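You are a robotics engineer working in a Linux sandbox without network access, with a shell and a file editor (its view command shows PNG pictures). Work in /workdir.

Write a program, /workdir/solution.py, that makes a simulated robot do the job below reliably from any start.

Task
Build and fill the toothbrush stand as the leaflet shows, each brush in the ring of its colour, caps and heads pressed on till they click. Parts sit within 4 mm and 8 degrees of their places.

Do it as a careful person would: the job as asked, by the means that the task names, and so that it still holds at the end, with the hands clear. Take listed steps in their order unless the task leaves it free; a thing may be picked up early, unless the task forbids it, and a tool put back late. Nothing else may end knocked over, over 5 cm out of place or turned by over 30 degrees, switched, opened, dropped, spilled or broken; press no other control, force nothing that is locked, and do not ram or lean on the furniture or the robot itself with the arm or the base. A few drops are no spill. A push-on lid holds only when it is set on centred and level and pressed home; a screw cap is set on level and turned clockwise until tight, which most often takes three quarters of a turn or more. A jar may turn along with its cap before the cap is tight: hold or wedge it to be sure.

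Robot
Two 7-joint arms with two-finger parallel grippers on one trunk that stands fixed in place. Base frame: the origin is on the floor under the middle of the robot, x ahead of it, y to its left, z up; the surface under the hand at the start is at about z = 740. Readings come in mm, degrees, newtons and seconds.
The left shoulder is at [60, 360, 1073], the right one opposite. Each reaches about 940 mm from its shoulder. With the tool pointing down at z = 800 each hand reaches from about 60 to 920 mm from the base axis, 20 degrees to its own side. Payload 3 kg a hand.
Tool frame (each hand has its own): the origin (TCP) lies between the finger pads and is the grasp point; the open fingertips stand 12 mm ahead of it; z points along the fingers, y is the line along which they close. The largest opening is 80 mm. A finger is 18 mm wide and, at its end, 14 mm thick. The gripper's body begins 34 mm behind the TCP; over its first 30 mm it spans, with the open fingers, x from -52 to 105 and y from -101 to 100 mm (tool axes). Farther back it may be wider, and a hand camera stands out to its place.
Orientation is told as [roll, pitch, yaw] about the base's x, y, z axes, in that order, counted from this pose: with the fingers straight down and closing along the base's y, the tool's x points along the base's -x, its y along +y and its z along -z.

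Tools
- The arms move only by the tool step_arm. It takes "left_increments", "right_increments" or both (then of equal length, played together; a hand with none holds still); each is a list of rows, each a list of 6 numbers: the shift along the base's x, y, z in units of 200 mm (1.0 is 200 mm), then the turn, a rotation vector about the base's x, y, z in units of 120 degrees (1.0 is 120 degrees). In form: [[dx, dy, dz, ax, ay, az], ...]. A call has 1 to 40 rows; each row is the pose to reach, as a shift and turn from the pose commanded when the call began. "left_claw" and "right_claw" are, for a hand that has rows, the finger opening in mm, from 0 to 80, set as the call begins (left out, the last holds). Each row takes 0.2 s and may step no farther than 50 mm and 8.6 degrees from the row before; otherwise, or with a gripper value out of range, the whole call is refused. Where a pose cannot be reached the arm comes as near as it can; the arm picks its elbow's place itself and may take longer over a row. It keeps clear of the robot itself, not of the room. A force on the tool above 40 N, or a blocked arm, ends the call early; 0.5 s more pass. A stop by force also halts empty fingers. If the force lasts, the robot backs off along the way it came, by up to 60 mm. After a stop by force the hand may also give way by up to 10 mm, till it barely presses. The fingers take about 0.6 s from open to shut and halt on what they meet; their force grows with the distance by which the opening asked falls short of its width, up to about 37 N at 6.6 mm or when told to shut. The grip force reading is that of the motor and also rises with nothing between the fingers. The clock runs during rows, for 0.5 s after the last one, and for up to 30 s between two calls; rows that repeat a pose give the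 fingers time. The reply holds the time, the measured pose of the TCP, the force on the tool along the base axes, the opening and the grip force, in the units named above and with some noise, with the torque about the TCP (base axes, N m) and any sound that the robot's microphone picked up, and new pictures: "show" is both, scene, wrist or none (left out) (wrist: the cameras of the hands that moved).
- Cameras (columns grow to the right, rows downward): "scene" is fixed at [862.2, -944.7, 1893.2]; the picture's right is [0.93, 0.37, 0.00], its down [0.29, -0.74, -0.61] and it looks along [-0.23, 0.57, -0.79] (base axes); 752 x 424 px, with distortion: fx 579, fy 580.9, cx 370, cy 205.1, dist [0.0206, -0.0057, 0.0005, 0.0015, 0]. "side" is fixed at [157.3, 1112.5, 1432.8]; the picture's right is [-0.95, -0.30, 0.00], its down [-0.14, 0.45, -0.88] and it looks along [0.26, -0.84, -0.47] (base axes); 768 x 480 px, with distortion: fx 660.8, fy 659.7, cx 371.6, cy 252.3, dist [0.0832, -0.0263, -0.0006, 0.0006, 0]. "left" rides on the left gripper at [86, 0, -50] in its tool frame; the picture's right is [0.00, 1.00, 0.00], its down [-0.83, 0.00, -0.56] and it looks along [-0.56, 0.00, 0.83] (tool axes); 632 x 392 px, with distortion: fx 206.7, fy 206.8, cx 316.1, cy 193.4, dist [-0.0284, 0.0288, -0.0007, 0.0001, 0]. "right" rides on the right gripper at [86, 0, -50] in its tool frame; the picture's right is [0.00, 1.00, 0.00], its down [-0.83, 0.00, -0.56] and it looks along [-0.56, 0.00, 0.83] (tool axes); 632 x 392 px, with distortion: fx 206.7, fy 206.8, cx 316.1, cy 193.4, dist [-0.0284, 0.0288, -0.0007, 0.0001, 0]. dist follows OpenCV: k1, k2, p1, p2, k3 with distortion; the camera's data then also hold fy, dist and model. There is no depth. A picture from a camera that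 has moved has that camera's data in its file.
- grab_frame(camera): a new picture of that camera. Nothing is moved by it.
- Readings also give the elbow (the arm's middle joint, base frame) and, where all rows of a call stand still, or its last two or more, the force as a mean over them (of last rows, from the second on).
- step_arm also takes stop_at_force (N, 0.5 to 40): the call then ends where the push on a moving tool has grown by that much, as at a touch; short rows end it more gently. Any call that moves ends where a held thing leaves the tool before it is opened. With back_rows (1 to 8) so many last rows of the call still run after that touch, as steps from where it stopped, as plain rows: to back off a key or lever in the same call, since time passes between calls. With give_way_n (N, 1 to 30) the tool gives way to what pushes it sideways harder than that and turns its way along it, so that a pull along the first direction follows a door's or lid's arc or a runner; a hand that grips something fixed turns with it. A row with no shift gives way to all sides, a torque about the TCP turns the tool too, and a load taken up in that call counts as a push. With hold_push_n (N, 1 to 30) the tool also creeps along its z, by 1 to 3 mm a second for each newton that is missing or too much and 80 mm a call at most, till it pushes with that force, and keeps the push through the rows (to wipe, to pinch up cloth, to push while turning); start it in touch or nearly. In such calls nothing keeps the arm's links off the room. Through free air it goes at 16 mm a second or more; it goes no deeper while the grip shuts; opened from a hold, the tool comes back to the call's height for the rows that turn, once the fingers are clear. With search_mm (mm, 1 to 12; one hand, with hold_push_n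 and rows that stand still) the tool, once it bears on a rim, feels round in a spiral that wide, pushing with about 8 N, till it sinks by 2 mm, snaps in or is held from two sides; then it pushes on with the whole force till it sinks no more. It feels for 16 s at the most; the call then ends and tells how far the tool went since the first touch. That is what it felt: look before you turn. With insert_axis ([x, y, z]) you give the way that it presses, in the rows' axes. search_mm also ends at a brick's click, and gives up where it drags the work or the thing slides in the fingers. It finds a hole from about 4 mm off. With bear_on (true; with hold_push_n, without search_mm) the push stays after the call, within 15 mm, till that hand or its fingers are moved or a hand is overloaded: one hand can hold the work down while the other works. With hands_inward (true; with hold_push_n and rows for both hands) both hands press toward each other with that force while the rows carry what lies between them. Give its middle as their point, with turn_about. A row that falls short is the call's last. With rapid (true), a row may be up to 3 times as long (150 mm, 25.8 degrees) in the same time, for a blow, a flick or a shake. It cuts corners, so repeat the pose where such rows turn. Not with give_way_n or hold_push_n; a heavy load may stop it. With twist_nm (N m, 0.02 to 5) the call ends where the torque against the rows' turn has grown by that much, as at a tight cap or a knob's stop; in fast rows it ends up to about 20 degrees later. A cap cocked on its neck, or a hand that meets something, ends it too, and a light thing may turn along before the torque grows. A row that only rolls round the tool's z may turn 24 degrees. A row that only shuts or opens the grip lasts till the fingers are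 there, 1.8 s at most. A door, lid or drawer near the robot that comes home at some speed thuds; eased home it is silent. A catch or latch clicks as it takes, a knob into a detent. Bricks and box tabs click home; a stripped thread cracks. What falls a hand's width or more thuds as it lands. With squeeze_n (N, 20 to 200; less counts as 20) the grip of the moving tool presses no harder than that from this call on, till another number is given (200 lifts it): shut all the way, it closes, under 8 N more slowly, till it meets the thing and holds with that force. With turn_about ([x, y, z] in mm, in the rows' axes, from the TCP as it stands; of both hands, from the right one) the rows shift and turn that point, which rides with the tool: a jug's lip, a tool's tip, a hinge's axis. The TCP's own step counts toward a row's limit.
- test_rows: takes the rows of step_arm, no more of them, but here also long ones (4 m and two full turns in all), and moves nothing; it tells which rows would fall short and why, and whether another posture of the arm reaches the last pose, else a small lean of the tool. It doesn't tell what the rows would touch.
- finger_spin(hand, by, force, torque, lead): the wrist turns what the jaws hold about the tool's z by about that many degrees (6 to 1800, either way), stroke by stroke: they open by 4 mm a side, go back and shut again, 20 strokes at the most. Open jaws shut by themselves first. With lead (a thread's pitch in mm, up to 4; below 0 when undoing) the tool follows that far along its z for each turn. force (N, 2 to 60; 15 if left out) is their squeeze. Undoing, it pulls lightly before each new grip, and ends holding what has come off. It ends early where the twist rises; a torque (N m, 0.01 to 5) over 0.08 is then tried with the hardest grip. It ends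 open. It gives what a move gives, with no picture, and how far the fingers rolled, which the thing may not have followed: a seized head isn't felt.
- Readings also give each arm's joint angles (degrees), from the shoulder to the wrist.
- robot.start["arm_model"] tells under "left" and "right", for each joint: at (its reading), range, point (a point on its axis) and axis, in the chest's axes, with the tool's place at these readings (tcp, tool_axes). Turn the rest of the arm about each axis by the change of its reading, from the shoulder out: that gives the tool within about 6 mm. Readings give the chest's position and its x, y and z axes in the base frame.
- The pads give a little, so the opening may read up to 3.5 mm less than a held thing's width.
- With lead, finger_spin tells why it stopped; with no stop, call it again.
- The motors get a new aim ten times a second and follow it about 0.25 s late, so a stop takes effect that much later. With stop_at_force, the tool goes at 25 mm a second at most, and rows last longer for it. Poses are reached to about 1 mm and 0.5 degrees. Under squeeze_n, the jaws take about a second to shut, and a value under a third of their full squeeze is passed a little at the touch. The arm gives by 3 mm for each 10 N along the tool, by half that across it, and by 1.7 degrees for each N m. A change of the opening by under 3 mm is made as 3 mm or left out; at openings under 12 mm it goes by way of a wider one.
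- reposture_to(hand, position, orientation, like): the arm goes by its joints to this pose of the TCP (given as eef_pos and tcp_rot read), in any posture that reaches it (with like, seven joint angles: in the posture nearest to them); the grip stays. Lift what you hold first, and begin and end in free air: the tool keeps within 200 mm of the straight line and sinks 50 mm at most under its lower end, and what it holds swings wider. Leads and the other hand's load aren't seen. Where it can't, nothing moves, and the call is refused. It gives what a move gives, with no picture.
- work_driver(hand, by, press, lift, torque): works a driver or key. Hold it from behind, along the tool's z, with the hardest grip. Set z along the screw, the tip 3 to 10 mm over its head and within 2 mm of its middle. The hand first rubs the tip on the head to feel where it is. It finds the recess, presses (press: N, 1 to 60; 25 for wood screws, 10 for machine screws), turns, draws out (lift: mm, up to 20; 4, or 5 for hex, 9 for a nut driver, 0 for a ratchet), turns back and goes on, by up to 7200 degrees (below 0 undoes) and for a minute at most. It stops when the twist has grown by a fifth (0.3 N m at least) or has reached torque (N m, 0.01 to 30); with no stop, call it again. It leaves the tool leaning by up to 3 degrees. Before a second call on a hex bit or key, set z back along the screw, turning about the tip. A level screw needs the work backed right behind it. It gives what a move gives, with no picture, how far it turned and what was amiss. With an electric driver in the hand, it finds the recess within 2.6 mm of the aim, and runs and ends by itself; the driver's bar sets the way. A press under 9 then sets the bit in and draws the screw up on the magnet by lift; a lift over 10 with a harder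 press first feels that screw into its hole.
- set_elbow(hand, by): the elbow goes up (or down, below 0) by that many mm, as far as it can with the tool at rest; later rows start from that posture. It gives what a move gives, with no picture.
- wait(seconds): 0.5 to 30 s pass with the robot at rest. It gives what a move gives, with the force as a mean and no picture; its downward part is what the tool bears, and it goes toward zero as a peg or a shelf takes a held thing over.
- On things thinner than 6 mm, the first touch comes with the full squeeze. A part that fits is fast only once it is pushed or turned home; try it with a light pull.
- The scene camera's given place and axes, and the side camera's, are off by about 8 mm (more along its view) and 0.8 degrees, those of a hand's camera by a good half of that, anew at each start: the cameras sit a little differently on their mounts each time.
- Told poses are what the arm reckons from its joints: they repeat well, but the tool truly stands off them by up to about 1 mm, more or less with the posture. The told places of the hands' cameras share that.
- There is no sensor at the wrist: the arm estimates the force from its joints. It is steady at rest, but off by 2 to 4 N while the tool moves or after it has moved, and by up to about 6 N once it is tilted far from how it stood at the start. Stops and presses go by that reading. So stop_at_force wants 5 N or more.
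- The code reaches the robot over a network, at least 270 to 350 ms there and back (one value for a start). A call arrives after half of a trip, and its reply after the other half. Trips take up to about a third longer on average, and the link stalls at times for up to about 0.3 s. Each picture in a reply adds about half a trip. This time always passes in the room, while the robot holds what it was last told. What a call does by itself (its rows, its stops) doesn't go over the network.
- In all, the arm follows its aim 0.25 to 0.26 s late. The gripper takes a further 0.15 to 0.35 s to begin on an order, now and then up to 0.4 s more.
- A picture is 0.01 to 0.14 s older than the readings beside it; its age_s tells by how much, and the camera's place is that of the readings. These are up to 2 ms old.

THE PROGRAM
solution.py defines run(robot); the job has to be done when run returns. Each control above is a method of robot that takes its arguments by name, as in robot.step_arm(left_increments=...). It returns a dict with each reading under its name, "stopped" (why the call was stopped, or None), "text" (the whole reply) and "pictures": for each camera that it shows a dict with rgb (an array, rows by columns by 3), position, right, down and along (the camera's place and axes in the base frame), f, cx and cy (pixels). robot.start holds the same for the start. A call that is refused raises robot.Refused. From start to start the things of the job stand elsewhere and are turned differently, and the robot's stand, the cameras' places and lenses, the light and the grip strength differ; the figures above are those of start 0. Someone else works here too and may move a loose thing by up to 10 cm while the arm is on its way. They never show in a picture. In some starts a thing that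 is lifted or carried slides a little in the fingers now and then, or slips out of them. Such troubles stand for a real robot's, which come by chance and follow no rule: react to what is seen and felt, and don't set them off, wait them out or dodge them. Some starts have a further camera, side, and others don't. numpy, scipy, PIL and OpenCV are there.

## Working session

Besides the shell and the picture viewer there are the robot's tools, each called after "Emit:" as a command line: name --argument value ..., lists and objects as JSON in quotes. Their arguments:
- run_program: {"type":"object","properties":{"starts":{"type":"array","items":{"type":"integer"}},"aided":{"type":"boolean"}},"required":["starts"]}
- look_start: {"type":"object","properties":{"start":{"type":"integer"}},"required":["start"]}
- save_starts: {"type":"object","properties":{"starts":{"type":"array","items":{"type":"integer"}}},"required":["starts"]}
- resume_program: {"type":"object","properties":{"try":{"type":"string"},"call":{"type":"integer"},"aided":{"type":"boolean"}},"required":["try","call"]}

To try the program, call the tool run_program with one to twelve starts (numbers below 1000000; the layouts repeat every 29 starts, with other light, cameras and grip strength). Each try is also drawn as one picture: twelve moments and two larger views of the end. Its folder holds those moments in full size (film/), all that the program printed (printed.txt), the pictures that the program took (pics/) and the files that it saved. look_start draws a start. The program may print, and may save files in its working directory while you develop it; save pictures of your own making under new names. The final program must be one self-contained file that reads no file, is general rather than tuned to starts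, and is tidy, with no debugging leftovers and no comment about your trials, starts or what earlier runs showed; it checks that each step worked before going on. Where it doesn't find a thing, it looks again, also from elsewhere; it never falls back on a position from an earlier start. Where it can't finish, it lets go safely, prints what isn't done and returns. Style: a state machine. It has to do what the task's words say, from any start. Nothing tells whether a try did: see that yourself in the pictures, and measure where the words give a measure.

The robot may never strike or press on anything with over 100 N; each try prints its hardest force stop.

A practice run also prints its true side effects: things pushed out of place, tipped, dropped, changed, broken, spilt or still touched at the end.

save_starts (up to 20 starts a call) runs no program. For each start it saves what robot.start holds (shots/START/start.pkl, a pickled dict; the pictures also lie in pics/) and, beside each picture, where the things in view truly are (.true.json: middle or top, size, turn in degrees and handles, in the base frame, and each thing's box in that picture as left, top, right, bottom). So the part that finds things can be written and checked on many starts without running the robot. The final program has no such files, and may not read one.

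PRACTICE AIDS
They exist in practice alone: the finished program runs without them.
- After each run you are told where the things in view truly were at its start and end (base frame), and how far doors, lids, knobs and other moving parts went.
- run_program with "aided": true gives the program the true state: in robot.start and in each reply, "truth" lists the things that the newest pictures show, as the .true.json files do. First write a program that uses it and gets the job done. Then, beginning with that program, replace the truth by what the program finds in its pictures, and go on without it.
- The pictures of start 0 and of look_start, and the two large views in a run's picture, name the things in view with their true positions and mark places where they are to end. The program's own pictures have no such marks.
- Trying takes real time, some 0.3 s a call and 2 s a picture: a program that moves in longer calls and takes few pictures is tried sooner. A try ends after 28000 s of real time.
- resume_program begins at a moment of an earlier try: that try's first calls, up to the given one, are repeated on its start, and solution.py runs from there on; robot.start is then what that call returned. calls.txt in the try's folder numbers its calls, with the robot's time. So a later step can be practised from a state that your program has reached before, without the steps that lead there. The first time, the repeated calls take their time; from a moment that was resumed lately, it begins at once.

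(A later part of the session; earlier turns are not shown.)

```bash
cd /workdir/w; wc -l p/*; cat p/10_model.py p/50_plan.py
```

```text
  323 p/10_model.py
  281 p/20_vision.py
  233 p/30_search.py
  235 p/40_arm.py
  207 p/50_plan.py
  572 p/60_job.py
 1851 total
"""Builds the toothbrush stand and fills it, guided by the two hand cameras.

Every part has a model made of convex solids. The same models serve to find the parts
in the pictures, to fit their poses to the pictures' edges and to keep the hands clear.
Lengths are in mm, angles in degrees, forces in N.
"""
import collections
import contextlib
import copy
import functools
import heapq
import itertools
import math

import cv2
import numpy as np
from scipy.spatial.transform import Rotation

TABLE = 740.0
UP = np.array([0.0, 0.0, 1.0])


# ----------------------------------------------------------------------------- geometry

def turn(axis, angle):
    return Rotation.from_euler(axis, angle, degrees=True).as_matrix()


def from_vector(vector):
    return Rotation.from_rotvec(vector, degrees=True).as_matrix()


def to_vector(matrix):
    return Rotation.from_matrix(matrix).as_rotvec(degrees=True)


def wrap(angle, period=360.0):
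    return (angle + period / 2) % period - period / 2


def length(vector):
    return np.linalg.norm(vector, axis=-1)


def unit(vector):
    return vector / np.maximum(length(vector), 1e-9)[..., None]


def grid(*axes):
    return np.stack(np.meshgrid(*axes, indexing='ij'), -1).reshape(-1, len(axes))


def spaced(low, high, step):
    """The middles of equal steps of at most that length from low to high."""
    count = max(1, int(np.ceil((high - low) / step)))
    return low + (np.arange(count) + 0.5) * (high - low) / count


class Pose:
    def __init__(self, p=(0, 0, 0), R=np.eye(3)):
        self.p, self.R = np.array(p, float), np.array(R, float)

    def __mul__(self, other):
        return Pose(self.apply(other.p), self.R @ other.R)

    def inverse(self):
        return Pose(-self.R.T @ self.p, self.R.T)

    def apply(self, points):
        return np.asarray(points, float) @ self.R.T + self.p

    def local(self, points):
        return (np.asarray(points, float) - self.p) @ self.R

    def shifted(self, shift):
        return Pose(self.p + shift, self.R)

    def raised(self, height):
        return self.shifted(UP * height)

    @property
    def yaw(self):
        return np.degrees(np.arctan2(self.R[1, 0] - self.R[0, 1], self.R[0, 0] + self.R[1, 1]))

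    @property
    def lean(self):
        return np.degrees(np.arccos(np.clip(self.R[2, 2], -1, 1)))


def upright(x, y, z, yaw=0.0):
    return Pose((x, y, z), turn('z', yaw))


# ------------------------------------------------------------------------------- models

PAINTS = {
    'table': (93, 110, 130), 'wood': (132, 107, 74), 'hole': (67, 51, 32), 'white': (162, 162, 162),
    'grey': (103, 108, 116), 'dark': (38, 41, 45), 'steel': (112, 113, 116), 'yellow': (160, 135, 35),
    'teal': (38, 114, 118), 'pink': (132, 72, 98), 'green': (48, 102, 65), 'blue': (36, 64, 118),
    'orange': (140, 84, 30), 'pale': (135, 143, 152), 'unknown': (90, 90, 90)}
PAINT = {name: index for index, name in enumerate(PAINTS)}
RGB = np.array(list(PAINTS.values()), float)
VAGUE = tuple(PAINT[name] for name in ('pale', 'unknown', 'steel', 'hole'))
COLOURS = ('pink', 'green', 'blue', 'orange')


class Solid:
    """A convex piece along its own z: a cone frustum with end radii a and b, or a box
    with half sides a and b. soft tells how far rounding draws in the edges at its two ends."""

    def __init__(self, is_round, z0, z1, a, b, paint, pose, soft):
        self.is_round, self.z0, self.z1, self.a, self.b, self.soft = is_round, z0, z1, a, b, soft
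        self.paint, self.pose, self.flat = PAINT[paint], pose, z1 - z0 < 0.2
        if is_round:
            angle = np.arange(24) * np.pi / 12
            slope = (a - b) / (z1 - z0)
            sides = np.c_[np.cos(angle), np.sin(angle), np.full(24, slope)]
            limits = np.full(24, a * np.cos(np.pi / 24) + slope * z0)
        else:
            sides, limits = np.array([[1, 0, 0], [-1, 0, 0], [0, 1, 0], [0, -1, 0]]), [a, a, b, b]
        normals = np.vstack([UP, -UP, sides])
        self.normals = unit(normals) @ pose.R.T
        self.limits = np.r_[z1, -z0, limits] / length(normals) + self.normals @ pose.p
        self.centre = pose.apply((0, 0, (z0 + z1) / 2))
        self.radius = np.hypot(max(a, b) if is_round else np.hypot(a, b), (z1 - z0) / 2)

    def entry(self, eye, rays):
        """How far each ray runs to the solid (infinite if it misses), and the face it meets."""
        rate = rays @ self.normals.T
        reach = (self.limits - self.normals @ eye) / np.where(np.abs(rate) < 1e-9, 1e-9, rate)
        inward = np.where(rate <= -1e-9, reach, -np.inf)
        near, far = inward.max(1), np.where(rate > -1e-9, reach, np.inf).min(1)
        return np.where((near < far) & (near > 0), near, np.inf), self.normals[inward.argmax(1)]

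    def distance(self, points):
        x, y, z = self.pose.local(points).T
        height = np.maximum(z - self.z1, self.z0 - z)
        if self.is_round:
            gaps = np.c_[np.hypot(x, y) - np.interp(z, [self.z0, self.z1], [self.a, self.b]), height]
        else:
            gaps = np.c_[np.abs(x) - self.a, np.abs(y) - self.b, height]
        return length(np.maximum(gaps, 0)) + np.minimum(gaps.max(1), 0)

    def creases(self):
        """Points on the solid's edges, the edges' directions, and the shifts that rounding gives them."""
        step = np.clip(self.radius / 6, 1.5, 6)
        ends = [(self.z1, self.b, self.soft[1], -1)] + ([] if self.flat else [(self.z0, self.a, self.soft[0], 1)])
        rows = []
        for z, radius, soft, inward in ends:
            if self.is_round:
                for angle in spaced(0, 2 * np.pi, min(step, 2.5) / radius):
                    c, s = np.cos(angle), np.sin(angle)
                    rows.append((radius * c, radius * s, z, -s, c, 0, -soft * c, -soft * s, soft * inward))
                continue
            for side in (-1, 1):
                rows += [(x, side * self.b, z, 1, 0, 0, 0, -soft * side, soft * inward)
                         for x in spaced(1 - self.a, self.a - 1, min(step, self.a / 4))]
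                rows += [(side * self.a, y, z, 0, 1, 0, -soft * side, 0, soft * inward)
                         for y in spaced(1 - self.b, self.b - 1, min(step, self.b / 4))]
        if not self.is_round and self.z1 - self.z0 > 5:
            rows += [(x * self.a, y * self.b, z, 0, 0, 1, -x * self.soft[1], -y * self.soft[1], 0)
                     for x, y, z in grid([-1, 1], [-1, 1], spaced(self.z0 + 1, self.z1 - 1, step))]
        points, ways, shifts = np.split(np.array(rows, float), 3, 1)
        return self.pose.apply(points), ways @ self.pose.R.T, shifts @ self.pose.R.T

    def outline(self, eye):
        """The creases and, of a round solid, the two lines of its silhouette as seen from eye."""
        points, ways, shifts = ([part] for part in self.creases)
        x, y, z = self.pose.local(eye)
        slope = (self.b - self.a) / (self.z1 - self.z0)
        ratio = (self.a + slope * (z - self.z0)) / max(np.hypot(x, y), 1e-6)
        if self.is_round and not self.flat and abs(ratio) < 0.95:
            heights = spaced(self.z0, self.z1, 2.0)
            for side in (-1, 1):
                angle = np.arctan2(y, x) + side * np.arccos(ratio)
                out = np.array([np.cos(angle), np.sin(angle), 0])
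                radii = self.a + slope * (heights - self.z0)
                points.append(self.pose.apply(radii[:, None] * out + heights[:, None] * UP))
                ways.append(np.tile(self.pose.R @ unit(out * slope + UP), (len(heights), 1)))
                shifts.append(np.zeros((len(heights), 3)))
        return np.vstack(points), np.vstack(ways), np.vstack(shifts)

    def moved(self, pose):
        return Solid(self.is_round, self.z0, self.z1, self.a, self.b, list(PAINTS)[self.paint],
                     pose * self.pose, self.soft)


def rod(z0, z1, r0, r1, paint, x=0.0, y=0.0, R=np.eye(3), z=0.0, soft=(0, 0)):
    return Solid(True, z0, z1, r0, r1, paint, Pose((x, y, z), R), soft)


def box(z0, z1, half_x, half_y, paint, x=0.0, y=0.0, R=np.eye(3), z=0.0, soft=(0, 0)):
    return Solid(False, z0, z1, half_x, half_y, paint, Pose((x, y, z), R), soft)


def disc(z, radius, paint, x=0.0, y=0.0):
    return rod(z, z + 0.05, radius, radius, paint, x, y)


RINGS = dict(zip(COLOURS, (-78.0, -26.0, 26.0, 78.0)))
TO_FRONT = turn('x', 90)


def model(kind, colour='white'):
    """The solids of a thing, in its own frame: the origin under its middle, its front towards -y."""
    if kind == 'base':
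        return ([box(0, 18, 140, 72, 'wood'), disc(18, 16, 'hole', -28, -36), disc(18, 12.5, 'hole', 28, -36)]
                + [disc(18, 13.5, 'hole', x, 40) for x in RINGS.values()]
                + [box(18, 18.05, 6, 22.9, 'hole', x, 40) for x in (-122, 122)]
                + [rod(18, 27.8, 23.6, 21.7, 'grey', x, -36, soft=(0, 0.7)) for x in (-96, 96)])
    if kind == 'shelf':
        return ([box(0, 10, 136, 22, 'wood', soft=(0.1, 0.1))] + [disc(10, 4.6, 'hole', x) for x in (-122, 122)]
                + [disc(10.2, 19, ring, x) for ring, x in RINGS.items()]
                + [disc(10.25, 13.7, 'hole', x) for x in RINGS.values()])
    if kind == 'handle':
        return [rod(0, 14.2, 12.6, 12.6, 'white', soft=(0.6, 0)), rod(14.2, 92.1, 12.7, 12.8, colour),
                rod(92.1, 103.8, 12.8, 11.8, 'white'), rod(103.8, 112.5, 11.8, 8.2, 'white'),
                rod(112.5, 128, 2.3, 2.3, 'steel'), rod(11, 12.9, 4.55, 4.55, 'white', z=82.3, R=TO_FRONT)]
    if kind == 'head':
        tufts = [rod(3.5, 10, 1.15, 1.15, colour, 4.4 * np.cos(angle), z=57.5 + 4.4 * np.sin(angle), R=TO_FRONT)
                 for angle in np.radians(range(36, 360, 72))]
        return [rod(0, 17.4, 7.35, 7.6, colour, soft=(0.15, 0)), rod(17.4, 30.5, 7.6, 4.2, 'white'),
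                rod(30.5, 54, 4.2, 3.5, 'white'), rod(-1.4, 3.5, 6.5, 6.5, 'white', z=57.4, R=TO_FRONT),
                rod(3.5, 9.9, 4.2, 4.2, 'pale', z=57.5, R=TO_FRONT)] + tufts
    return {
        'board': lambda: [box(0, 58, 5, 22, 'wood', soft=(0.2, 0.2)), rod(58, 78, 4.1, 4.1, 'steel', soft=(0, 0.4))],
        'cap': lambda: [rod(0, 14, 9.6, 10.1, 'white', soft=(0.3, 0.45)), disc(-0.05, 4.3, 'grey')],
        'cup': lambda: [rod(0, 70, 26.5, 22.4, 'white', soft=(-0.3, 0.55))],
        'timer': lambda: [rod(0, 16.1, 11.8, 11.8, 'yellow', soft=(0.7, 0)), rod(16.1, 22.8, 8.3, 8.3, 'pink'),
                          rod(22.8, 28.6, 8.3, 5.7, 'pink'), rod(56.9, 68, 11.8, 11.8, 'yellow', soft=(0, 0.2))],
        'dispenser': lambda: [rod(0, 78, 15.1, 15.1, 'pale', soft=(0.4, 0)), rod(78, 97.7, 15, 14.4, 'teal', soft=(0, 0.45))],
        'holder': lambda: [box(0, 17, 55, 34, 'dark')],
        'rack': lambda: [box(0, 6, 99.5, 44, 'dark'), box(6, 25, 99.5, 22, 'dark', 0, 22)],
        'rest': lambda: [box(0, 6.2, 119, 25, 'dark')] + [box(6.2, 17, 5, 25, 'dark', x) for x in (-52, 52)],
        'leaflet': lambda: [box(0, 330, 210, 1, 'white', R=turn('x', -30))],
    }[kind]()


class Thing:
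    def __init__(self, kind, pose, colour='white', solids=None):
        self.kind, self.colour, self.pose, self.height = kind, colour, pose, pose.p[2]
        self.solids = solids or model(kind, colour)
        self.middle = np.mean([solid.centre for solid in self.solids], 0)
        self.radius = max(length(solid.centre - self.middle) + solid.radius for solid in self.solids)
        self.group = [self]

    def __str__(self):
        return self.kind if self.colour == 'white' else f'{self.colour} {self.kind}'

    @property
    def centre(self):
        return self.pose.apply(self.middle)

    def skeleton(self):
        return np.vstack([solid.creases[0] for solid in self.solids if not solid.flat])

    @property
    def points(self):
        return self.pose.apply(self.skeleton)

    def distance(self, points):
        local = self.pose.local(points)
        return np.min([solid.distance(local) for solid in self.solids if not solid.flat], 0)

    def clearance(self, others, enough=25.0):
        """The smallest gap to other things; no more than enough is told."""
        own = self.points
        low, high, least = own.min(0) - enough, own.max(0) + enough, enough
        for other in others:
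            if other is self or length(other.centre - self.centre) > other.radius + self.radius + enough:
                continue
            theirs = other.points
            near = theirs[((theirs > low) & (theirs < high)).all(1)]
            mine = own[((own > theirs.min(0) - enough) & (own < theirs.max(0) + enough)).all(1)]
            for thing, points in ((self, near), (other, mine)):
                if len(points):
                    least = min(least, thing.distance(points).min())
        return least

    def level(self):
        """Stands the thing upright at the height of what bears it, where that is known."""
        if self.height is not None:
            self.pose = upright(*self.pose.p[:2], self.height, self.pose.yaw)

    def join(self, group):
        """Leaves the things it stood with and stands with these from now on."""
        self.group.remove(self)
        self.group = group
        group.append(self)

    def carry_to(self, pose):
        """Moves the thing together with those it stands with."""
        change = pose * self.pose.inverse()
        for member in self.group:
            member.pose = change * member.pose


def within(eye, rays, centre, radius):
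    """Which of the rays (unit vectors) pass through that ball."""
    offset = centre - eye
    return rays @ offset > np.sqrt(max(offset @ offset - radius ** 2, 0)) if length(offset) > radius \
        else np.ones(len(rays), bool)


def cast(things, eye, rays):
    """What each ray meets first: its distance, paint, surface normal and the thing's index."""
    depth = np.where(rays[:, 2] < -1e-3, (TABLE - 0.01 - eye[2]) / np.minimum(rays[:, 2], -1e-3), 1e5)
    paint, owner = np.full(len(rays), PAINT['table']), np.full(len(rays), -1)
    normal = np.tile(UP, (len(rays), 1))
    for index, thing in enumerate(things):
        near = np.flatnonzero(within(eye, rays, thing.centre, thing.radius))
        origin, ways = thing.pose.local(eye), rays[near] @ thing.pose.R
        for solid in thing.solids if len(near) else ():
            some = within(origin, ways, solid.centre, solid.radius)
            if some.any():
                reach, face = solid.entry(origin, ways[some])
                first = reach < depth[near[some]]
                hit = near[some][first]
                depth[hit], paint[hit], owner[hit] = reach[first], solid.paint, index
                normal[hit] = face[first] @ thing.pose.R.T
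    return depth, paint, normal, owner


# ----------------------------------------------------------------------------- planning

Handling = collections.namedtuple('Handling', 'tip widths entry symmetry clicks holds lean')
Grip = collections.namedtuple('Grip', 'pose width cost')
End = collections.namedtuple('End', 'pose spin cost')
ANY_WAY = range(-180, 180, 10)
SIDEWAYS = [yaw for yaw in ANY_WAY if 40 <= abs(yaw) <= 140]
# tip: the fingertips' height on the part; widths: the part's width for each heading of the tool on it;
# entry: how far over its seat it first meets its counterpart; symmetry: turns that look alike;
# holds: where along it it is taken when it lies; lean: how slantwise it may be let go and still stand.
HANDLING = {
    'board': Handling(40, {0: 44, 180: 44, 90: 10, -90: 10}, 10, (0, 180), False, (32, 45), 3),
    'shelf': Handling(0, {0: 44, 180: 44}, 20, (0,), False, (), 0),
    'cap': Handling(3, dict.fromkeys(ANY_WAY, 20), 10, ANY_WAY, True, (7, 10), 27),
    'handle': Handling(86, dict.fromkeys(SIDEWAYS, 26), 68, (0,), False, (50, 65), 3),
    'head': Handling(24, dict.fromkeys(SIDEWAYS, 12), 16, (0,), True, (12, 28, 38), 5),
    'timer': Handling(50, dict.fromkeys(ANY_WAY, 24), 10, ANY_WAY, False, (60,), 5),
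    'dispenser': Handling(76, dict.fromkeys(ANY_WAY, 31), 10, ANY_WAY, False, (45, 65), 5),
    'cup': Handling(50, dict.fromkeys(ANY_WAY, 47), 9, ANY_WAY, False, (40, 55), 10)}
TILTS = range(-28, 50, 7)
TOPPLED = 30
FAR_REACH = 785
STOPOVER_COST, MOST_COST = 6, 40


class Transfer:
    """One way to take a part somewhere: the arm, its grip and the end, which is either
    the part's seat, turned by spin, or (with no spin) a spot on the table."""

    def __init__(self, arm, part, grip, end, cost):
        self.arm, self.part, self.grip, self.end, self.cost = arm, part, grip, end, cost
        self.opening = grip.width + (12 if part.kind in ('handle', 'shelf') else 20)

    @property
    def to_seat(self):
        return self.end.spin is not None


def finger_drop(axes):
    """How far the fingers' lowest corner lies under the TCP."""
    return (FINGER_TIP, FINGER_HALF_WIDTH) @ np.abs(axes[2, [2, 0]])


def standing_grips(part):
    """The tool's possible poses on a part that stands. The shelf may also be taken off its middle or askew."""
    handling, grips, is_shelf = HANDLING[part.kind], [], part.kind == 'shelf'
    tip = max(handling.tip, TABLE + 2.8 - part.pose.p[2])
    skews = (0, -7, 7, -13, 13) if is_shelf and part.pose.p[2] > TABLE + 10 else (0,)
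    offsets = (0, -30, 30, -75, 75) if is_shelf else (0,)
    for (yaw, width), tilt, skew, offset in itertools.product(handling.widths.items(), TILTS, skews, offsets):
        axes = stance(yaw, tilt, skew)
        cost = abs(tilt) / 7 + max(0, -tilt) / 20 + (12 + abs(skew) / 2 if skew else 0) + abs(offset) / 12
        if part.kind == 'board' and width < 44:
            cost += 5
        if part.kind in ('handle', 'head'):
            cost += abs(yaw - 90) / 200 if yaw > 0 else 1.2
        grips.append(Grip(Pose((offset, 0, tip + finger_drop(axes)), axes), width, cost))
    return grips


def fallen_grips(part, hinge):
    """The tool's possible poses on a fallen part, with the fingers closing along hinge."""
    handling, grips = HANDLING[part.kind], []
    across = hinge @ part.pose.R
    width = handling.widths[90] if abs(across[0]) > abs(across[1]) else max(handling.widths.values())
    yaw = np.degrees(np.arctan2(-hinge[0], hinge[1]))
    for flip, tilt, height in itertools.product((0, 180), range(-33, 50, 3), handling.holds):
        axes, point = stance(yaw + flip, tilt), part.pose.apply((0, 0, height))
        back = max(0, TABLE + 2.8 + finger_drop(axes) - point[2]) / -axes[2, 2]
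        grips.append(Grip(part.pose.inverse() * Pose(point - back * axes[:, 2], axes), width, max(0, back - 10)))
    return grips


def seat_ends(seat, kind):
    return [End(seat * Pose(R=turn('z', spin)), spin, 0) for spin in HANDLING[kind].symmetry]


def crowding(tool, opening, things):
    """A cost for how near the hand comes to other things."""
    body, fingers = hand_gaps(tool, opening, things)
    return np.inf if body < 3 or fingers < 1.5 else max(0, 16 - body) / 4 + max(0, 7 - fingers) / 2


def transfers(arms, part, grips, ends, scene):
    """The ways to take a part to one of the ends, the best first."""
    others, queue, known = [thing for thing in scene if thing is not part], [], {}

    def remembered(function, subject, tool, *more):
        key = (subject, *np.round(tool.p), *np.round(tool.R.ravel(), 2) + 0.0)
        if key not in known:
            known[key] = function(tool, *more)
        return known[key]

    for arm, grip in itertools.product(arms, grips):
        pick = part.pose * grip.pose
        cost, start = grip.cost + arm.strain(pick) + max(0, -arm.side * pick.p[1]) / 300, arm.posture(pick).heading
        for end in ends if cost < MOST_COST else ():
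            place = end.pose * grip.pose
            if place.R[2, 2] < -np.cos(np.radians(MOST_SLANT)):
                strain, swing = remembered(lambda tool: (arm.strain(tool), arm.posture(tool).heading), arm, place)
                total = cost + end.cost + strain + abs(swing - start) / 400 + abs(swing) / 900
                if total < MOST_COST:
                    queue.append((total, len(queue), False, Transfer(arm, part, grip, end, total)))
    heapq.heapify(queue)
    while queue:
        _, number, checked, way = heapq.heappop(queue)
        if checked:
            yield way
            continue
        for tool in (part.pose * way.grip.pose, way.end.pose * way.grip.pose):
            if way.cost < MOST_COST:
                way.cost += remembered(crowding, way.opening, tool, way.opening, others)
        if way.cost < MOST_COST:
            heapq.heappush(queue, (way.cost, number, True, way))


def best(*streams, count):
    """The cheapest transfers out of several ordered streams."""
    return list(itertools.islice(heapq.merge(*streams, key=lambda way: way.cost), count))


def free_spots(part, arms, scene, table):
    """Places on bare table with room round them, the handiest first."""
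    others = [thing for thing in scene if thing is not part]
    places = grid(*(np.arange(low, high, 30) for low, high in zip(table.low, table.high)), [TABLE])
    room = np.min([table.room(places)] + [thing.distance(places + UP * z) for thing in others for z in (5, 50)], 0)
    reach = np.array([length((places - arm.shoulder)[:, :2]) for arm in arms])
    cost = np.maximum(0, 120 - room) / 15 + np.maximum(0, reach.max(0) - 680) / 25 \
        + np.maximum(0, 380 - reach.min(0)) / 25 + length((places - part.pose.p)[:, :2]) / 250
    chosen = []
    for index in np.argsort(cost):
        if room[index] > 50 and len(chosen) < 12 and all(length(places[index] - other) > 70 for other in chosen):
            chosen.append(places[index])
    return chosen


def spot_ends(part, place, scene, table, axes=np.eye(3), hover=7.0):
    """Ends at a place on the table for a part with these axes, turned each way that leaves it room.
    They hover a little, as the fingers may touch down first."""
    ends, trial = [], copy.copy(part)
    for yaw in range(-180, 180, 30):
        trial.pose = Pose(place, turn('z', yaw) @ axes)
        trial.pose = trial.pose.raised(TABLE + hover - trial.points[:, 2].min())
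        if table.room(trial.points).min() > 10 and trial.clearance([t for t in scene if t is not part]) > 20:
            ends.append(End(trial.pose, None, 0))
    return ends


def stopovers(arms, part, seat, scene, table):
    """Ways to stand a part on the table so that it can be taken on to its seat from there."""
    found, others = [], [thing for thing in scene if thing is not part]
    is_round = len(HANDLING[part.kind].symmetry) > 2
    for place in free_spots(part, arms, scene, table):
        ends, parked = spot_ends(part, place, scene, table), copy.copy(part)
        for group in [ends] if is_round and ends else [[end] for end in ends]:
            parked.pose = upright(*place, group[0].pose.yaw)
            for onward in best(transfers(arms, parked, standing_grips(parked), seat_ends(seat, part.kind), others), count=1):
                for way in best(transfers(arms, part, standing_grips(part), group, scene), count=2):
                    way.cost += onward.cost + STOPOVER_COST
                    found.append(way)
        if len(found) >= 10:
            break
    return found


def rightings(arms, part, scene, table):
    """Ways to stand a fallen part up on the table. One that is upside down is first laid on its side."""
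    lean, slack = part.pose.lean, HANDLING[part.kind].lean
    if lean > 180 - TOPPLED:
        hinges = [turn('z', yaw) @ part.pose.R[:, 0] for yaw in (90, 0)]
        turns = [(hinge, angle, 0) for hinge in hinges for angle in (-90, 90)]
    else:
        hinge = unit(np.cross(part.pose.R[:, 2], UP))
        turns = [(hinge, lean - share * slack, 3 * share) for share in (0, 0.6, 1)]
    streams, places = [], free_spots(part, arms, scene, table)[:5]
    for hinge, angle, cost in turns:
        ends = [end._replace(cost=cost + rank / 3) for rank, place in enumerate(places)
                for end in spot_ends(part, place, scene, table, from_vector(hinge * angle) @ part.pose.R, 0)]
        streams.append(transfers(arms, part, fallen_grips(part, hinge), ends, scene))
    return best(*streams, count=200)


def drawings(arms, base, scene):
    """Ways to draw the base a little towards the nearer arm by a knob, if its shelf would be out of reach."""
    gap = min(((arm.shoulder - base.pose.apply((0, 40, 0))) * (1, 1, 0) for arm in arms), key=length)
    if length(gap) < FAR_REACH:
        return []
    moved, ends = copy.copy(base), []
    for angle in (0, -20, 20, -40, 40):
        moved.pose = base.pose.shifted(turn('z', angle) @ unit(gap) * 40)
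        if moved.clearance([thing for thing in scene if thing is not base]) > 8:
            ends.append(End(moved.pose, None, abs(angle) / 8))
    grips = [Grip(Pose((x, -36, 20.5 + finger_drop(stance(yaw, tilt))), stance(yaw, tilt)), 45, abs(tilt) / 3)
             for x, yaw, tilt in itertools.product((-96, 96), ANY_WAY, (0, -7, 7))]
    return best(transfers(arms, base, grips, ends, scene), count=20)


def ways_to_seat(arms, parts, seat, scene, table):
    """Transfers that bring one of the parts to the seat, or at least a step nearer to it."""
    standing = [part for part in parts if part.pose.lean < TOPPLED]
    ways = best(*(transfers(arms, part, standing_grips(part), seat_ends(seat, part.kind), scene) for part in standing),
                count=30)
    if not ways or ways[0].cost > 10:
        ways += [way for part in standing for way in stopovers(arms, part, seat, scene, table)]
    return ways or [way for part in parts if part not in standing for way in rightings(arms, part, scene, table)]
```

```bash
cd /workdir/w; cat p/60_job.py
```

```text
# ---------------------------------------------------------------------------------- job

Step = collections.namedtuple('Step', 'kind colour place')
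# The leaflet's steps in their order, each with the place of the part's foot on the base.
STEPS = ([Step('board', 'white', (x, 40, 8)) for x in (-122, 122)] + [Step('shelf', 'white', (0, 40, 66))]
         + [Step('cap', 'white', (x, 40, 76)) for x in (-122, 122)]
         + [Step(kind, colour, (x, 40, z)) for kind, z in (('handle', 8), ('head', 120)) for colour, x in RINGS.items()]
         + [Step('timer', 'white', (28, -36, 8)), Step('dispenser', 'white', (-28, -36, 8))]
         + [Step('cup', 'white', (x, -36, 18)) for x in (-96, 96)])
RESTS_ON = {'shelf': 'board', 'cap': 'board', 'handle': 'shelf', 'head': 'handle'}
# Rounds of places to look over the table from: x, y, heading and tilt for the left hand.
OUTLOOKS = (((470, 480, 0, 20), (560, 340, 60, 15), (620, 330, 0, 5), (560, 220, -70, 15), (400, 130, 0, 20)),
            ((420, 560, -40, 15), (660, 480, -30, 0), (640, 100, 20, 0), (380, 60, 50, 20)))
OUTLOOK_HEIGHT = 1090
# Beliefs from which a thing counts as found, and as worth a nearer look.
SURE, LEAD = 0.45, 0.25
MOST_TRIES, MOST_MISSES = 14, 4


class GiveUp(Exception):
    """The present step cannot be done."""


class Job:
    """The state machine: each state is a method that gives the next state."""

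    def __init__(self, robot):
        self.robot = robot
        self.arms = [Arm(robot, name) for name in ('left', 'right')]
        self.unseen = expected_groups()
        self.base = self.unseen[0][0]
        self.scene, self.walls, self.table, self.views = [], [], None, []
        self.placed, self.clicked, self.lost, self.doubted, self.setbacks = {}, set(), [], [], []
        self.arm, self.step, self.way, self.part = self.arms[0], None, None, None
        self.rounds = self.tries = self.misses = self.slides = self.inspections = 0
        self.calibrated = self.giving_up = False

    def run(self):
        state = self.survey
        while state:
            try:
                state = state()
            except Slipped:
                state = self.slipped
            except (Blocked, self.robot.Refused):
                state = self.back_off
            except GiveUp:
                state = self.give_up

    # ------------------------------------------------------------------- moving

    @property
    def obstacles(self):
        return self.scene + self.walls

    def count_try(self):
        self.tries += 1
        if self.tries > MOST_TRIES:
            raise GiveUp

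    def go(self, goal, look=False, claw=None):
        return self.arm.move(*self.arm.route(goal, self.obstacles, claw), look=look, claw=claw)

    def use(self, arm):
        """Changes to that arm, after taking the other out of its way."""
        if arm is not self.arm:
            self.go(self.arm.home)
            self.arm = arm

    # ------------------------------------------------------------------ looking

    def look_over_table(self):
        """Views of the whole table, from both hands."""
        views, outlooks = [], OUTLOOKS[self.rounds % len(OUTLOOKS)]
        self.rounds += 1
        for arm in self.arms:
            arm.move(arm.pose.raised(max(0, OUTLOOK_HEIGHT - arm.pose.p[2])), claw=None if arm.part else 80)
        self.arms[1].move(self.arms[1].home)
        for arm in self.arms:
            for x, y, yaw, tilt in outlooks:
                with contextlib.suppress(Blocked):
                    views.append(arm.move(Pose((x, arm.side * y, OUTLOOK_HEIGHT), stance(arm.side * yaw, tilt)), look=True))
            arm.move(arm.home)
        return views

    def look_round(self, point, distance, count):
        """Views of a point from headings well apart."""
        arm, views = self.arm, []
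        arm.raise_elbow()
        for _ in range(count):
            tools = [tool for tool in arm.viewpoints(point, distance, self.obstacles)
                     if all(abs(wrap(heading(tool) - heading(view.tool))) > 65 for view in views)]
            for tool in tools[:8]:
                if arm.can_follow(arm.route(tool, self.obstacles, 80)):
                    views.append(self.go(tool, look=True, claw=None if arm.part else 80))
                    break
        return views

    def look_at(self, thing, distance, count):
        """Views of a thing from the hand that is better placed for it."""
        if not self.arm.part:
            self.use(min(self.arms, key=lambda arm: length(thing.centre - arm.shoulder) - 80 * (arm is self.arm)))
        return self.look_round(thing.centre, distance, count)

    def calibrate(self, groups):
        wholes = [as_one(group) for group in groups]
        adjust(self.views, dict.fromkeys(wholes, STANDING), wholes, (7, 5, 4, 3, 2, 1.5), calibrate=True)
        for group, whole in zip(groups, wholes):
            group[0].carry_to(whole.pose)

    def track(self, views, thing, freedom=None, reaches=(5, 3, 2, 1.5)):
        """Refits a thing that should be near its known pose, and tells whether it may be there."""
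        start = thing.pose
        if freedom is None:
            freedom = ASKEW if thing.height is None else CLOSE_UP
            thing.level()
        adjust(views, {thing: freedom}, self.scene, reaches)
        share, count = quality(views, thing, self.scene)
        if share < 0.4 or count < 12:
            thing.pose = start
        return share >= 0.4 or count < 12

    def track_stand(self):
        """Refits the base and what the present part goes on to. Tells whether the base is still there."""
        for anchor in (thing for thing in self.base.group if thing.kind in ('base', 'shelf')):
            start = anchor.pose
            if quality(self.views, anchor, self.scene)[1] < 80:
                continue
            if self.track(self.views, anchor, STAND) or self.track(self.views, anchor, STANDING, (20, 12, 8, 5, 3, 2)):
                pose, anchor.pose = anchor.pose, start
                for thing in self.base.group:
                    if thing is anchor or thing.height > anchor.height:
                        thing.pose = pose * start.inverse() * thing.pose
            elif anchor is self.base:
                self.lost.append(anchor)
                return False
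        for guide in self.guides():
            if guide.kind != 'shelf' and quality(self.views, guide, self.scene)[1] > 20:
                self.track(self.views, guide, GUIDED)
        return True

    def notice_moves(self):
        """Counts as lost, once each, the loose parts that the last view should show and does not."""
        for thing in self.scene:
            if thing.kind in HANDLING and len(thing.group) == 1 and thing not in (self.part, *self.lost, *self.doubted):
                if is_gone(self.views[-1], thing, self.scene):
                    self.lost.append(thing)
                    self.doubted.append(thing)

    def admit(self, group):
        """Takes a group of things that has been seen for the first time into the scene."""
        self.unseen.remove(group)
        self.scene += [thing for thing in group if thing not in self.scene]
        for kind in ('handle', 'head') if group[0].kind == 'rack' else ():
            assign_colours(self.views, [thing for thing in group if thing.kind == kind], self.scene)

    def seek(self, reach, least):
        """Looks in the views for the first lost thing, that far round its last place. Tells whether
        the belief in it is at least that high."""
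        thing = self.lost[0]
        group, is_part = thing.group, thing.kind in HANDLING

        def window(middle):
            return np.clip([middle[:2] - reach, middle[:2] + reach], self.table.low - 30, self.table.high + 30)

        if len(group) > 1 and group is not self.base.group or not is_part:
            share, pose = search_group(self.views, group, self.scene, *window(group[0].pose.p))
            if share > least:
                group[0].carry_to(pose)
            if not is_part or belief(self.views, thing, self.scene) > least:
                return share > least
        hints = [thing.pose]
        if thing in self.spare_parts():
            hints += [self.seat().raised(height) for height in (0, 5, HANDLING[thing.kind].entry)]
        share, pose = locate(self.views, thing, self.scene, *window(thing.pose.p), hints)
        if share > least:
            thing.join([])
            thing.pose, thing.height = pose, None
        return share > least

    # -------------------------------------------------------- the present step

    def spare_parts(self):
        """The parts that the present step could use."""
        return [thing for thing in self.scene if self.step and (thing.kind, thing.colour) == self.step[:2]
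                and thing not in self.placed.values()]

    def guides(self):
        """The placed parts that the present part goes on to."""
        kind, _, (x, _, _) = self.step
        return [part for step, part in self.placed.items() if step.kind == RESTS_ON.get(kind)
                and ('shelf' in (kind, step.kind) or step.place[0] == x)]

    def seat(self):
        """The pose in which the present step's part is to end."""
        seat, guides = self.base.pose * Pose(self.step.place), self.guides()
        if not guides:
            return seat
        if self.step.kind == 'handle':
            points = guides[0].pose.apply([(self.step.place[0], 0, 10)])
        else:
            points = np.array([guide.pose.apply((0, 0, guide.solids[-1 if guide.kind == 'board' else -2].z1))
                               for guide in guides])
        yaw = seat.yaw
        if len(points) == 2:
            yaw += wrap(np.degrees(np.arctan2(*(points[1] - points[0])[1::-1])) - yaw, 180)
        rise = np.mean([guide.pose.p[2] - guide.height for guide in guides])
        return upright(*points.mean(0)[:2], TABLE + self.step.place[2] + rise, yaw)

    def in_seat(self, part, height=0.0):
        """Whether a part stands in the present step's seat, or no more than height over it."""
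        error, symmetry = self.seat().inverse() * part.pose, HANDLING[part.kind].symmetry
        turned = 0 if symmetry is ANY_WAY else min(abs(wrap(error.yaw - spin)) for spin in symmetry)
        return length(error.p - np.clip(error.p[2], 0, height) * UP) < 3.2 and error.lean < 6 and turned < 6.5

    def target(self):
        end = self.way.end
        return self.seat() * Pose(R=turn('z', end.spin)) if self.way.to_seat else end.pose

    @property
    def entry(self):
        return HANDLING[self.part.kind].entry if self.way.to_seat else 0

    @property
    def clicks(self):
        return HANDLING[self.part.kind].clicks and self.way.to_seat

    def tool_for(self, height):
        """The tool's pose that has the held part at this height over its target."""
        return self.target().raised(height) * self.arm.in_hand.inverse()

    def height(self):
        return self.part.pose.p[2] - self.target().p[2]

    def headroom(self, tool):
        """How far the tool has to rise for the fingers to be over the part."""
        return self.part.points[:, 2].max() - tool.p[2] + finger_drop(tool.R) + 2

    # ------------------------------------------------- states: finding the things

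    def survey(self):
        self.views += self.look_over_table()
        return self.identify

    def identify(self):
        """Finds the things in the survey's views: first large ones, which calibrate the cameras."""
        self.table = Table(self.views)
        low, high = self.table.low + 20, self.table.high - 20
        self.walls = [Thing('wall', upright(high[0] + 80, 0, TABLE), solids=[box(0, 700, 50, 900, 'grey')])]
        if self.base not in self.scene:
            for group in self.unseen[:3]:
                group[0].carry_to(search_group(self.views, group, self.scene, low, high)[1])
            self.calibrate(self.unseen[:3])
        for group in list(self.unseen):
            share, pose = search_group(self.views, group, self.scene, low, high)
            group[0].carry_to(pose)
            if share > SURE:
                self.admit(group)
        self.table = Table(self.views, self.scene)
        if self.unseen and self.rounds < len(OUTLOOKS):
            return self.survey
        if self.base not in self.scene:
            raise GiveUp
        return self.refine

    def refine(self):
        """Calibrates both cameras on near views of the base."""
        for arm in self.arms[::-1]:
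            self.use(arm)
            self.views += self.look_round(self.base.pose.p, 230, 4)
        self.calibrate([thing.group for thing in self.scene if thing is thing.group[0] and thing.kind != 'leaflet'])
        self.calibrated = True
        self.lost = [group[0] for group in self.unseen if group[0].kind != 'leaflet']
        self.scene += [member for thing in self.lost for member in thing.group]
        return self.draw_near

    def draw_near(self):
        """Slides the base nearer if it lies at the very end of the arms' reach."""
        for way in drawings(self.arms, self.base, self.obstacles):
            arm, tool = way.arm, self.base.pose * way.grip.pose
            self.use(arm)
            if arm.can_follow(arm.route(tool.raised(50), self.obstacles) + [tool, way.end.pose * way.grip.pose]):
                if self.track([self.go(tool.raised(50), True, way.opening)], self.base, STAND):
                    arm.feel(self.base.pose * way.grip.pose, 10, 3.0)
                    arm.grip(0)
                    if abs(arm.opening - way.grip.width) < 5:
                        arm.feel(arm.pose.shifted((way.end.pose.p - self.base.pose.p) * (1, 1, 0)), 20, 2.5)
                    arm.grip(way.opening)
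                    arm.move(arm.pose.raised(60))
                self.lost.insert(0, self.base)
                break
        return self.next_step

    def find(self):
        """Looks for a lost thing round the place where it was last thought to be."""
        self.count_try()
        self.views = self.look_at(self.lost[0], 320, 3)
        if self.lost[0].kind in HANDLING:
            return self.examine if self.seek(230, LEAD) else self.scan
        if not self.seek(160, SURE):
            return self.scan
        thing = self.lost.pop(0)
        if thing.group in self.unseen:
            self.admit(thing.group)
        return self.next_step

    def scan(self):
        """Looks for a lost thing on the whole table."""
        self.views = self.look_over_table()
        self.seek(2000, 0.1)
        return self.find

    def examine(self):
        """Looks closely at a part from all round, to see how it stands or lies."""
        part = self.lost[0]
        self.views = self.look_at(part, 200, 4)
        if not self.seek(50, SURE):
            return self.find if self.tries % 2 == 0 else self.scan
        if part.height is None:
            orient(self.views, part, self.scene)
        self.lost.pop(0)
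        return self.next_step

    # ------------------------------------------------------ states: doing a step

    def next_step(self):
        """Ticks off a part that is in its seat and goes on with what is most urgent."""
        if self.giving_up:
            return self.finish
        if self.lost:
            return self.find
        if self.arm.part:
            return self.carry
        for part in self.spare_parts():
            if part in self.clicked or (self.in_seat(part) and not HANDLING[part.kind].clicks):
                part.join(self.base.group)
                part.height, self.placed[self.step] = TABLE + self.step.place[2], part
                break
        step = next((step for step in STEPS if step not in self.placed), None)
        if step is None:
            return self.inspect
        if step != self.step:
            self.step, self.tries, self.setbacks = step, 0, []
        return self.plan

    def plan(self):
        """Picks the part, the arm and the grip for the present step."""
        self.count_try()
        self.arm.raise_elbow()
        for thing in self.base.group:
            thing.level()

        def cost(way):
            yaw = heading(way.part.pose * way.grip.pose)
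            return way.cost + 8 * sum(arm is way.arm and abs(wrap(yaw - tried)) < 25 for arm, tried in self.setbacks)

        ways = sorted(ways_to_seat(self.arms, self.spare_parts(), self.seat(), self.obstacles, self.table), key=cost)
        for way in ways:
            pick, place = way.part.pose * way.grip.pose, way.end.pose * way.grip.pose
            self.use(way.arm)
            over = [tool.raised(max(pick.p[2], place.p[2]) + 100 - tool.p[2]) for tool in (pick, place)]
            if self.arm.can_follow(self.arm.route(over[0], self.obstacles) + [pick] + over + [place]):
                self.way, self.part = way, way.part
                return self.approach
        raise GiveUp

    def approach(self):
        """Comes down over the part, measuring it on the way."""
        part, self.views = self.part, []
        for gap in (60, 8):
            tool = part.pose * self.way.grip.pose
            goal = tool.raised(self.headroom(tool) + gap)
            self.views.append(self.arm.move(goal, look=True) if self.views else self.go(goal, True, self.way.opening))
            if not self.track(self.views, part):
                self.lost.append(part)
            self.notice_moves()
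            if self.lost:
                return self.next_step
        return self.grasp

    def grasp(self):
        """Lowers the fingers round the part, shuts them and measures how it sits between them."""
        arm, part, over = self.arm, self.part, self.arm.pose
        tool = part.pose * self.way.grip.pose
        arm.move(Pose((*tool.p[:2], over.p[2] - 4), tool.R))
        arm.feel(tool, 10, 3.5)
        if not arm.stopped:
            self.views.append(arm.look())
            if self.track(self.views[-1:], part) and self.track(self.views, part):
                view = arm.grip(0, look=True)
                if abs(arm.opening - self.way.grip.width) < 5:
                    adjust([view], {part: (0.1, 2, 0.03, 0.3, 0.05, 1)}, self.scene, frame=arm.pose)
                    self.scene.remove(part)
                    part.join([])
                    arm.hold(part)
                    self.misses = self.slides = 0
                    return self.lower if self.clicks and self.in_seat(part, self.entry - 3) else self.carry
                arm.grip(self.way.opening)
        self.setbacks.append((arm, heading(tool)))
        self.lost.append(part)
        arm.move(Pose((*arm.pose.p[:2], over.p[2] + 40), over.R))
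        return self.next_step

    def carry(self):
        if self.way.to_seat and crowding(self.tool_for(0), self.way.opening, self.obstacles) == np.inf:
            return self.set_down
        self.views = [self.go(self.tool_for(self.entry + 40), look=True)]
        if self.way.to_seat:
            return self.align
        self.arm.move(self.tool_for(14))
        return self.lower

    def align(self):
        """Brings the part down towards its counterpart, measuring both on the way."""
        arm = self.arm
        for gap in (24, 9):
            if not self.track_stand():
                return self.next_step
            self.views.append(arm.move(self.tool_for(self.entry + gap), look=True))
            pose = self.slides < 3 and shifted_in_hand(self.views[-2:], self.scene, self.misses > 0)
            if pose:
                self.part.pose, arm.in_hand = pose, arm.pose.inverse() * pose
                self.slides += 1
                return self.carry
        return self.insert if self.track_stand() else self.next_step

    def insert(self):
        """Brings the part to rest just over the way in, as often as it takes to be exact."""
        arm, goal, error = self.arm, self.tool_for(self.entry + 2), np.zeros(3)
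        for allowed in (0.35, 0.4, 0.45, 0.55, 0.7):
            aim = goal.shifted(error / 2)
            arm.call([aim.shifted((2.5, 2.5, 5))] + [aim.raised(height) for height in (4, 3, 2, 1, 0)])
            error = (self.part.pose.p - self.target().p) * (1, 1, 0)
            if length(error) < allowed:
                break
        return self.lower

    def lower(self):
        """Lowers the part till it bears on something, and a little harder if it sticks on its way in."""
        arm = self.arm
        arm.feel(arm.pose.raised(-self.height() - (7 if self.way.to_seat else 13)), 8, 1.2 if self.entry < 30 else 2.0)
        if not self.way.to_seat:
            return self.release
        if self.clicks:
            return self.press if self.height() < self.entry - 2.5 else self.missed
        if 2.5 < self.height() < self.entry - 0.8:
            arm.feel(arm.pose.raised(-self.height() - 9), 15, 1.2)
        return self.release if self.height() < min(self.entry, 10) - 3.5 else self.missed

    def missed(self):
        """The part stands on a rim: by turns it is measured anew and feels for the way in."""
        arm, height = self.arm, self.height()
        self.misses, self.slides = self.misses + 1, 0
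        if self.misses > MOST_MISSES:
            return self.set_down
        if self.misses % 2 == 0:
            arm.call([arm.pose] * 3, hold_push_n=10, search_mm=3, insert_axis=[0, 0, -1])
            if self.height() < height - 1.8:
                return self.lower
        self.views = [arm.move(arm.pose.raised(self.entry + 40 - self.height()), look=True, step=15)]
        return self.align

    def press(self):
        """Presses a cap or a head on till it clicks."""
        for force in (26, 33):
            if not self.arm.heard_click:
                self.arm.feel(self.arm.pose.raised(-self.height() - 14), force, 1.0)
        return self.release if self.arm.heard_click else self.missed

    def set_down(self):
        """Chooses a bare place for the held part, so that it can be taken anew."""
        arm, part = self.arm, self.part
        self.count_try()
        arm.move(arm.pose.raised(np.clip(self.entry + 40 - self.height(), 0, 120)), step=15)
        grip = Grip(arm.in_hand.inverse(), self.way.grip.width, 0)
        ends = [end._replace(cost=rank / 2) for rank, place in enumerate(free_spots(part, [arm], self.obstacles, self.table))
                for end in spot_ends(part, place, self.obstacles, self.table)]
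        for way in best(transfers([arm], part, [grip], ends, self.obstacles), count=40):
            if arm.can_follow(arm.route(way.end.pose * grip.pose, self.obstacles)):
                self.way = way
                return self.carry
        raise GiveUp

    def release(self):
        arm, part, target = self.arm, self.part, self.target()
        arm.unload()
        if self.clicks:
            self.clicked.add(part)
        arm.grip(self.way.opening)
        part.pose, part.height = target, None
        self.scene.append(part)
        return self.verify

    def verify(self):
        """Draws the hand off the part and checks where the part has stayed."""
        arm, part = self.arm, self.part
        over = arm.pose.raised(self.headroom(arm.pose))
        self.views = [arm.move(over.raised(gap), look=True, step=15) for gap in (6, 50)]
        self.notice_moves()
        if not self.way.to_seat:
            self.lost.insert(0, part)
            return self.finish if self.giving_up else self.examine
        self.track_stand()
        part.pose = self.target()
        if part not in self.clicked and not self.track(self.views, part, ASKEW):
            self.lost.append(part)
        return self.next_step

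    def inspect(self):
        """Looks round the finished stand and takes up again any step whose part has left it."""
        self.inspections += 1
        self.views = self.look_at(self.base, 330, 3)
        if self.track_stand():
            for step, part in list(self.placed.items()):
                if part not in self.clicked and quality(self.views, part, self.scene)[1] > 40 \
                        and coverage(self.views, part, self.scene) < 0.2:
                    del self.placed[step]
                    self.step, self.tries = step, 0
                    self.lost.append(part)
        return self.next_step if self.lost and self.inspections < 3 else self.finish

    # ----------------------------------------------------------- states: trouble

    def slipped(self):
        """The part has fallen out of the fingers."""
        part = self.part
        part.pose, part.height = upright(*part.centre[:2], TABLE, part.pose.yaw), None
        self.scene.append(part)
        self.lost.insert(0, part)
        self.arm.move(self.arm.pose.raised(60), claw=self.way.opening)
        self.robot.wait(seconds=3)
        return self.next_step

    def back_off(self):
        """The arm was held up: it rises and tries again."""
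        arm = self.arm
        self.setbacks.append((arm, heading(arm.pose)))
        with contextlib.suppress(Blocked, self.robot.Refused):
            arm.move(arm.pose.raised(40))
            arm.raise_elbow()
        self.count_try()
        if not self.calibrated:
            return self.refine if self.base in self.scene else self.survey
        return self.set_down if arm.part else self.next_step

    def give_up(self):
        """Sets down what the hand holds, or failing that lowers it on to whatever is under it."""
        arm, first = self.arm, not self.giving_up
        self.giving_up, self.tries = True, 0
        if arm.part and first:
            return self.set_down
        if arm.part:
            with contextlib.suppress(Slipped, Blocked, self.robot.Refused):
                arm.feel(arm.pose.raised(TABLE - 5 - arm.part.points[:, 2].min()), 8, 4.0)
                arm.grip(self.way.opening)
                arm.move(arm.pose.raised(120))
        return self.finish

    def finish(self):
        """Takes the hand away and tells what is not done."""
        try:
            self.go(self.arm.home)
        except (Slipped, Blocked, self.robot.Refused):
            print('A hand could not be taken back to its place.')
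        missing = [str(Thing(step.kind, Pose(), step.colour)) for step in STEPS if step not in self.placed]
        print(f'Not done: {", ".join(missing)}.' if missing else 'The stand is built and filled.')


def run(robot):
    Job(robot).run()
```

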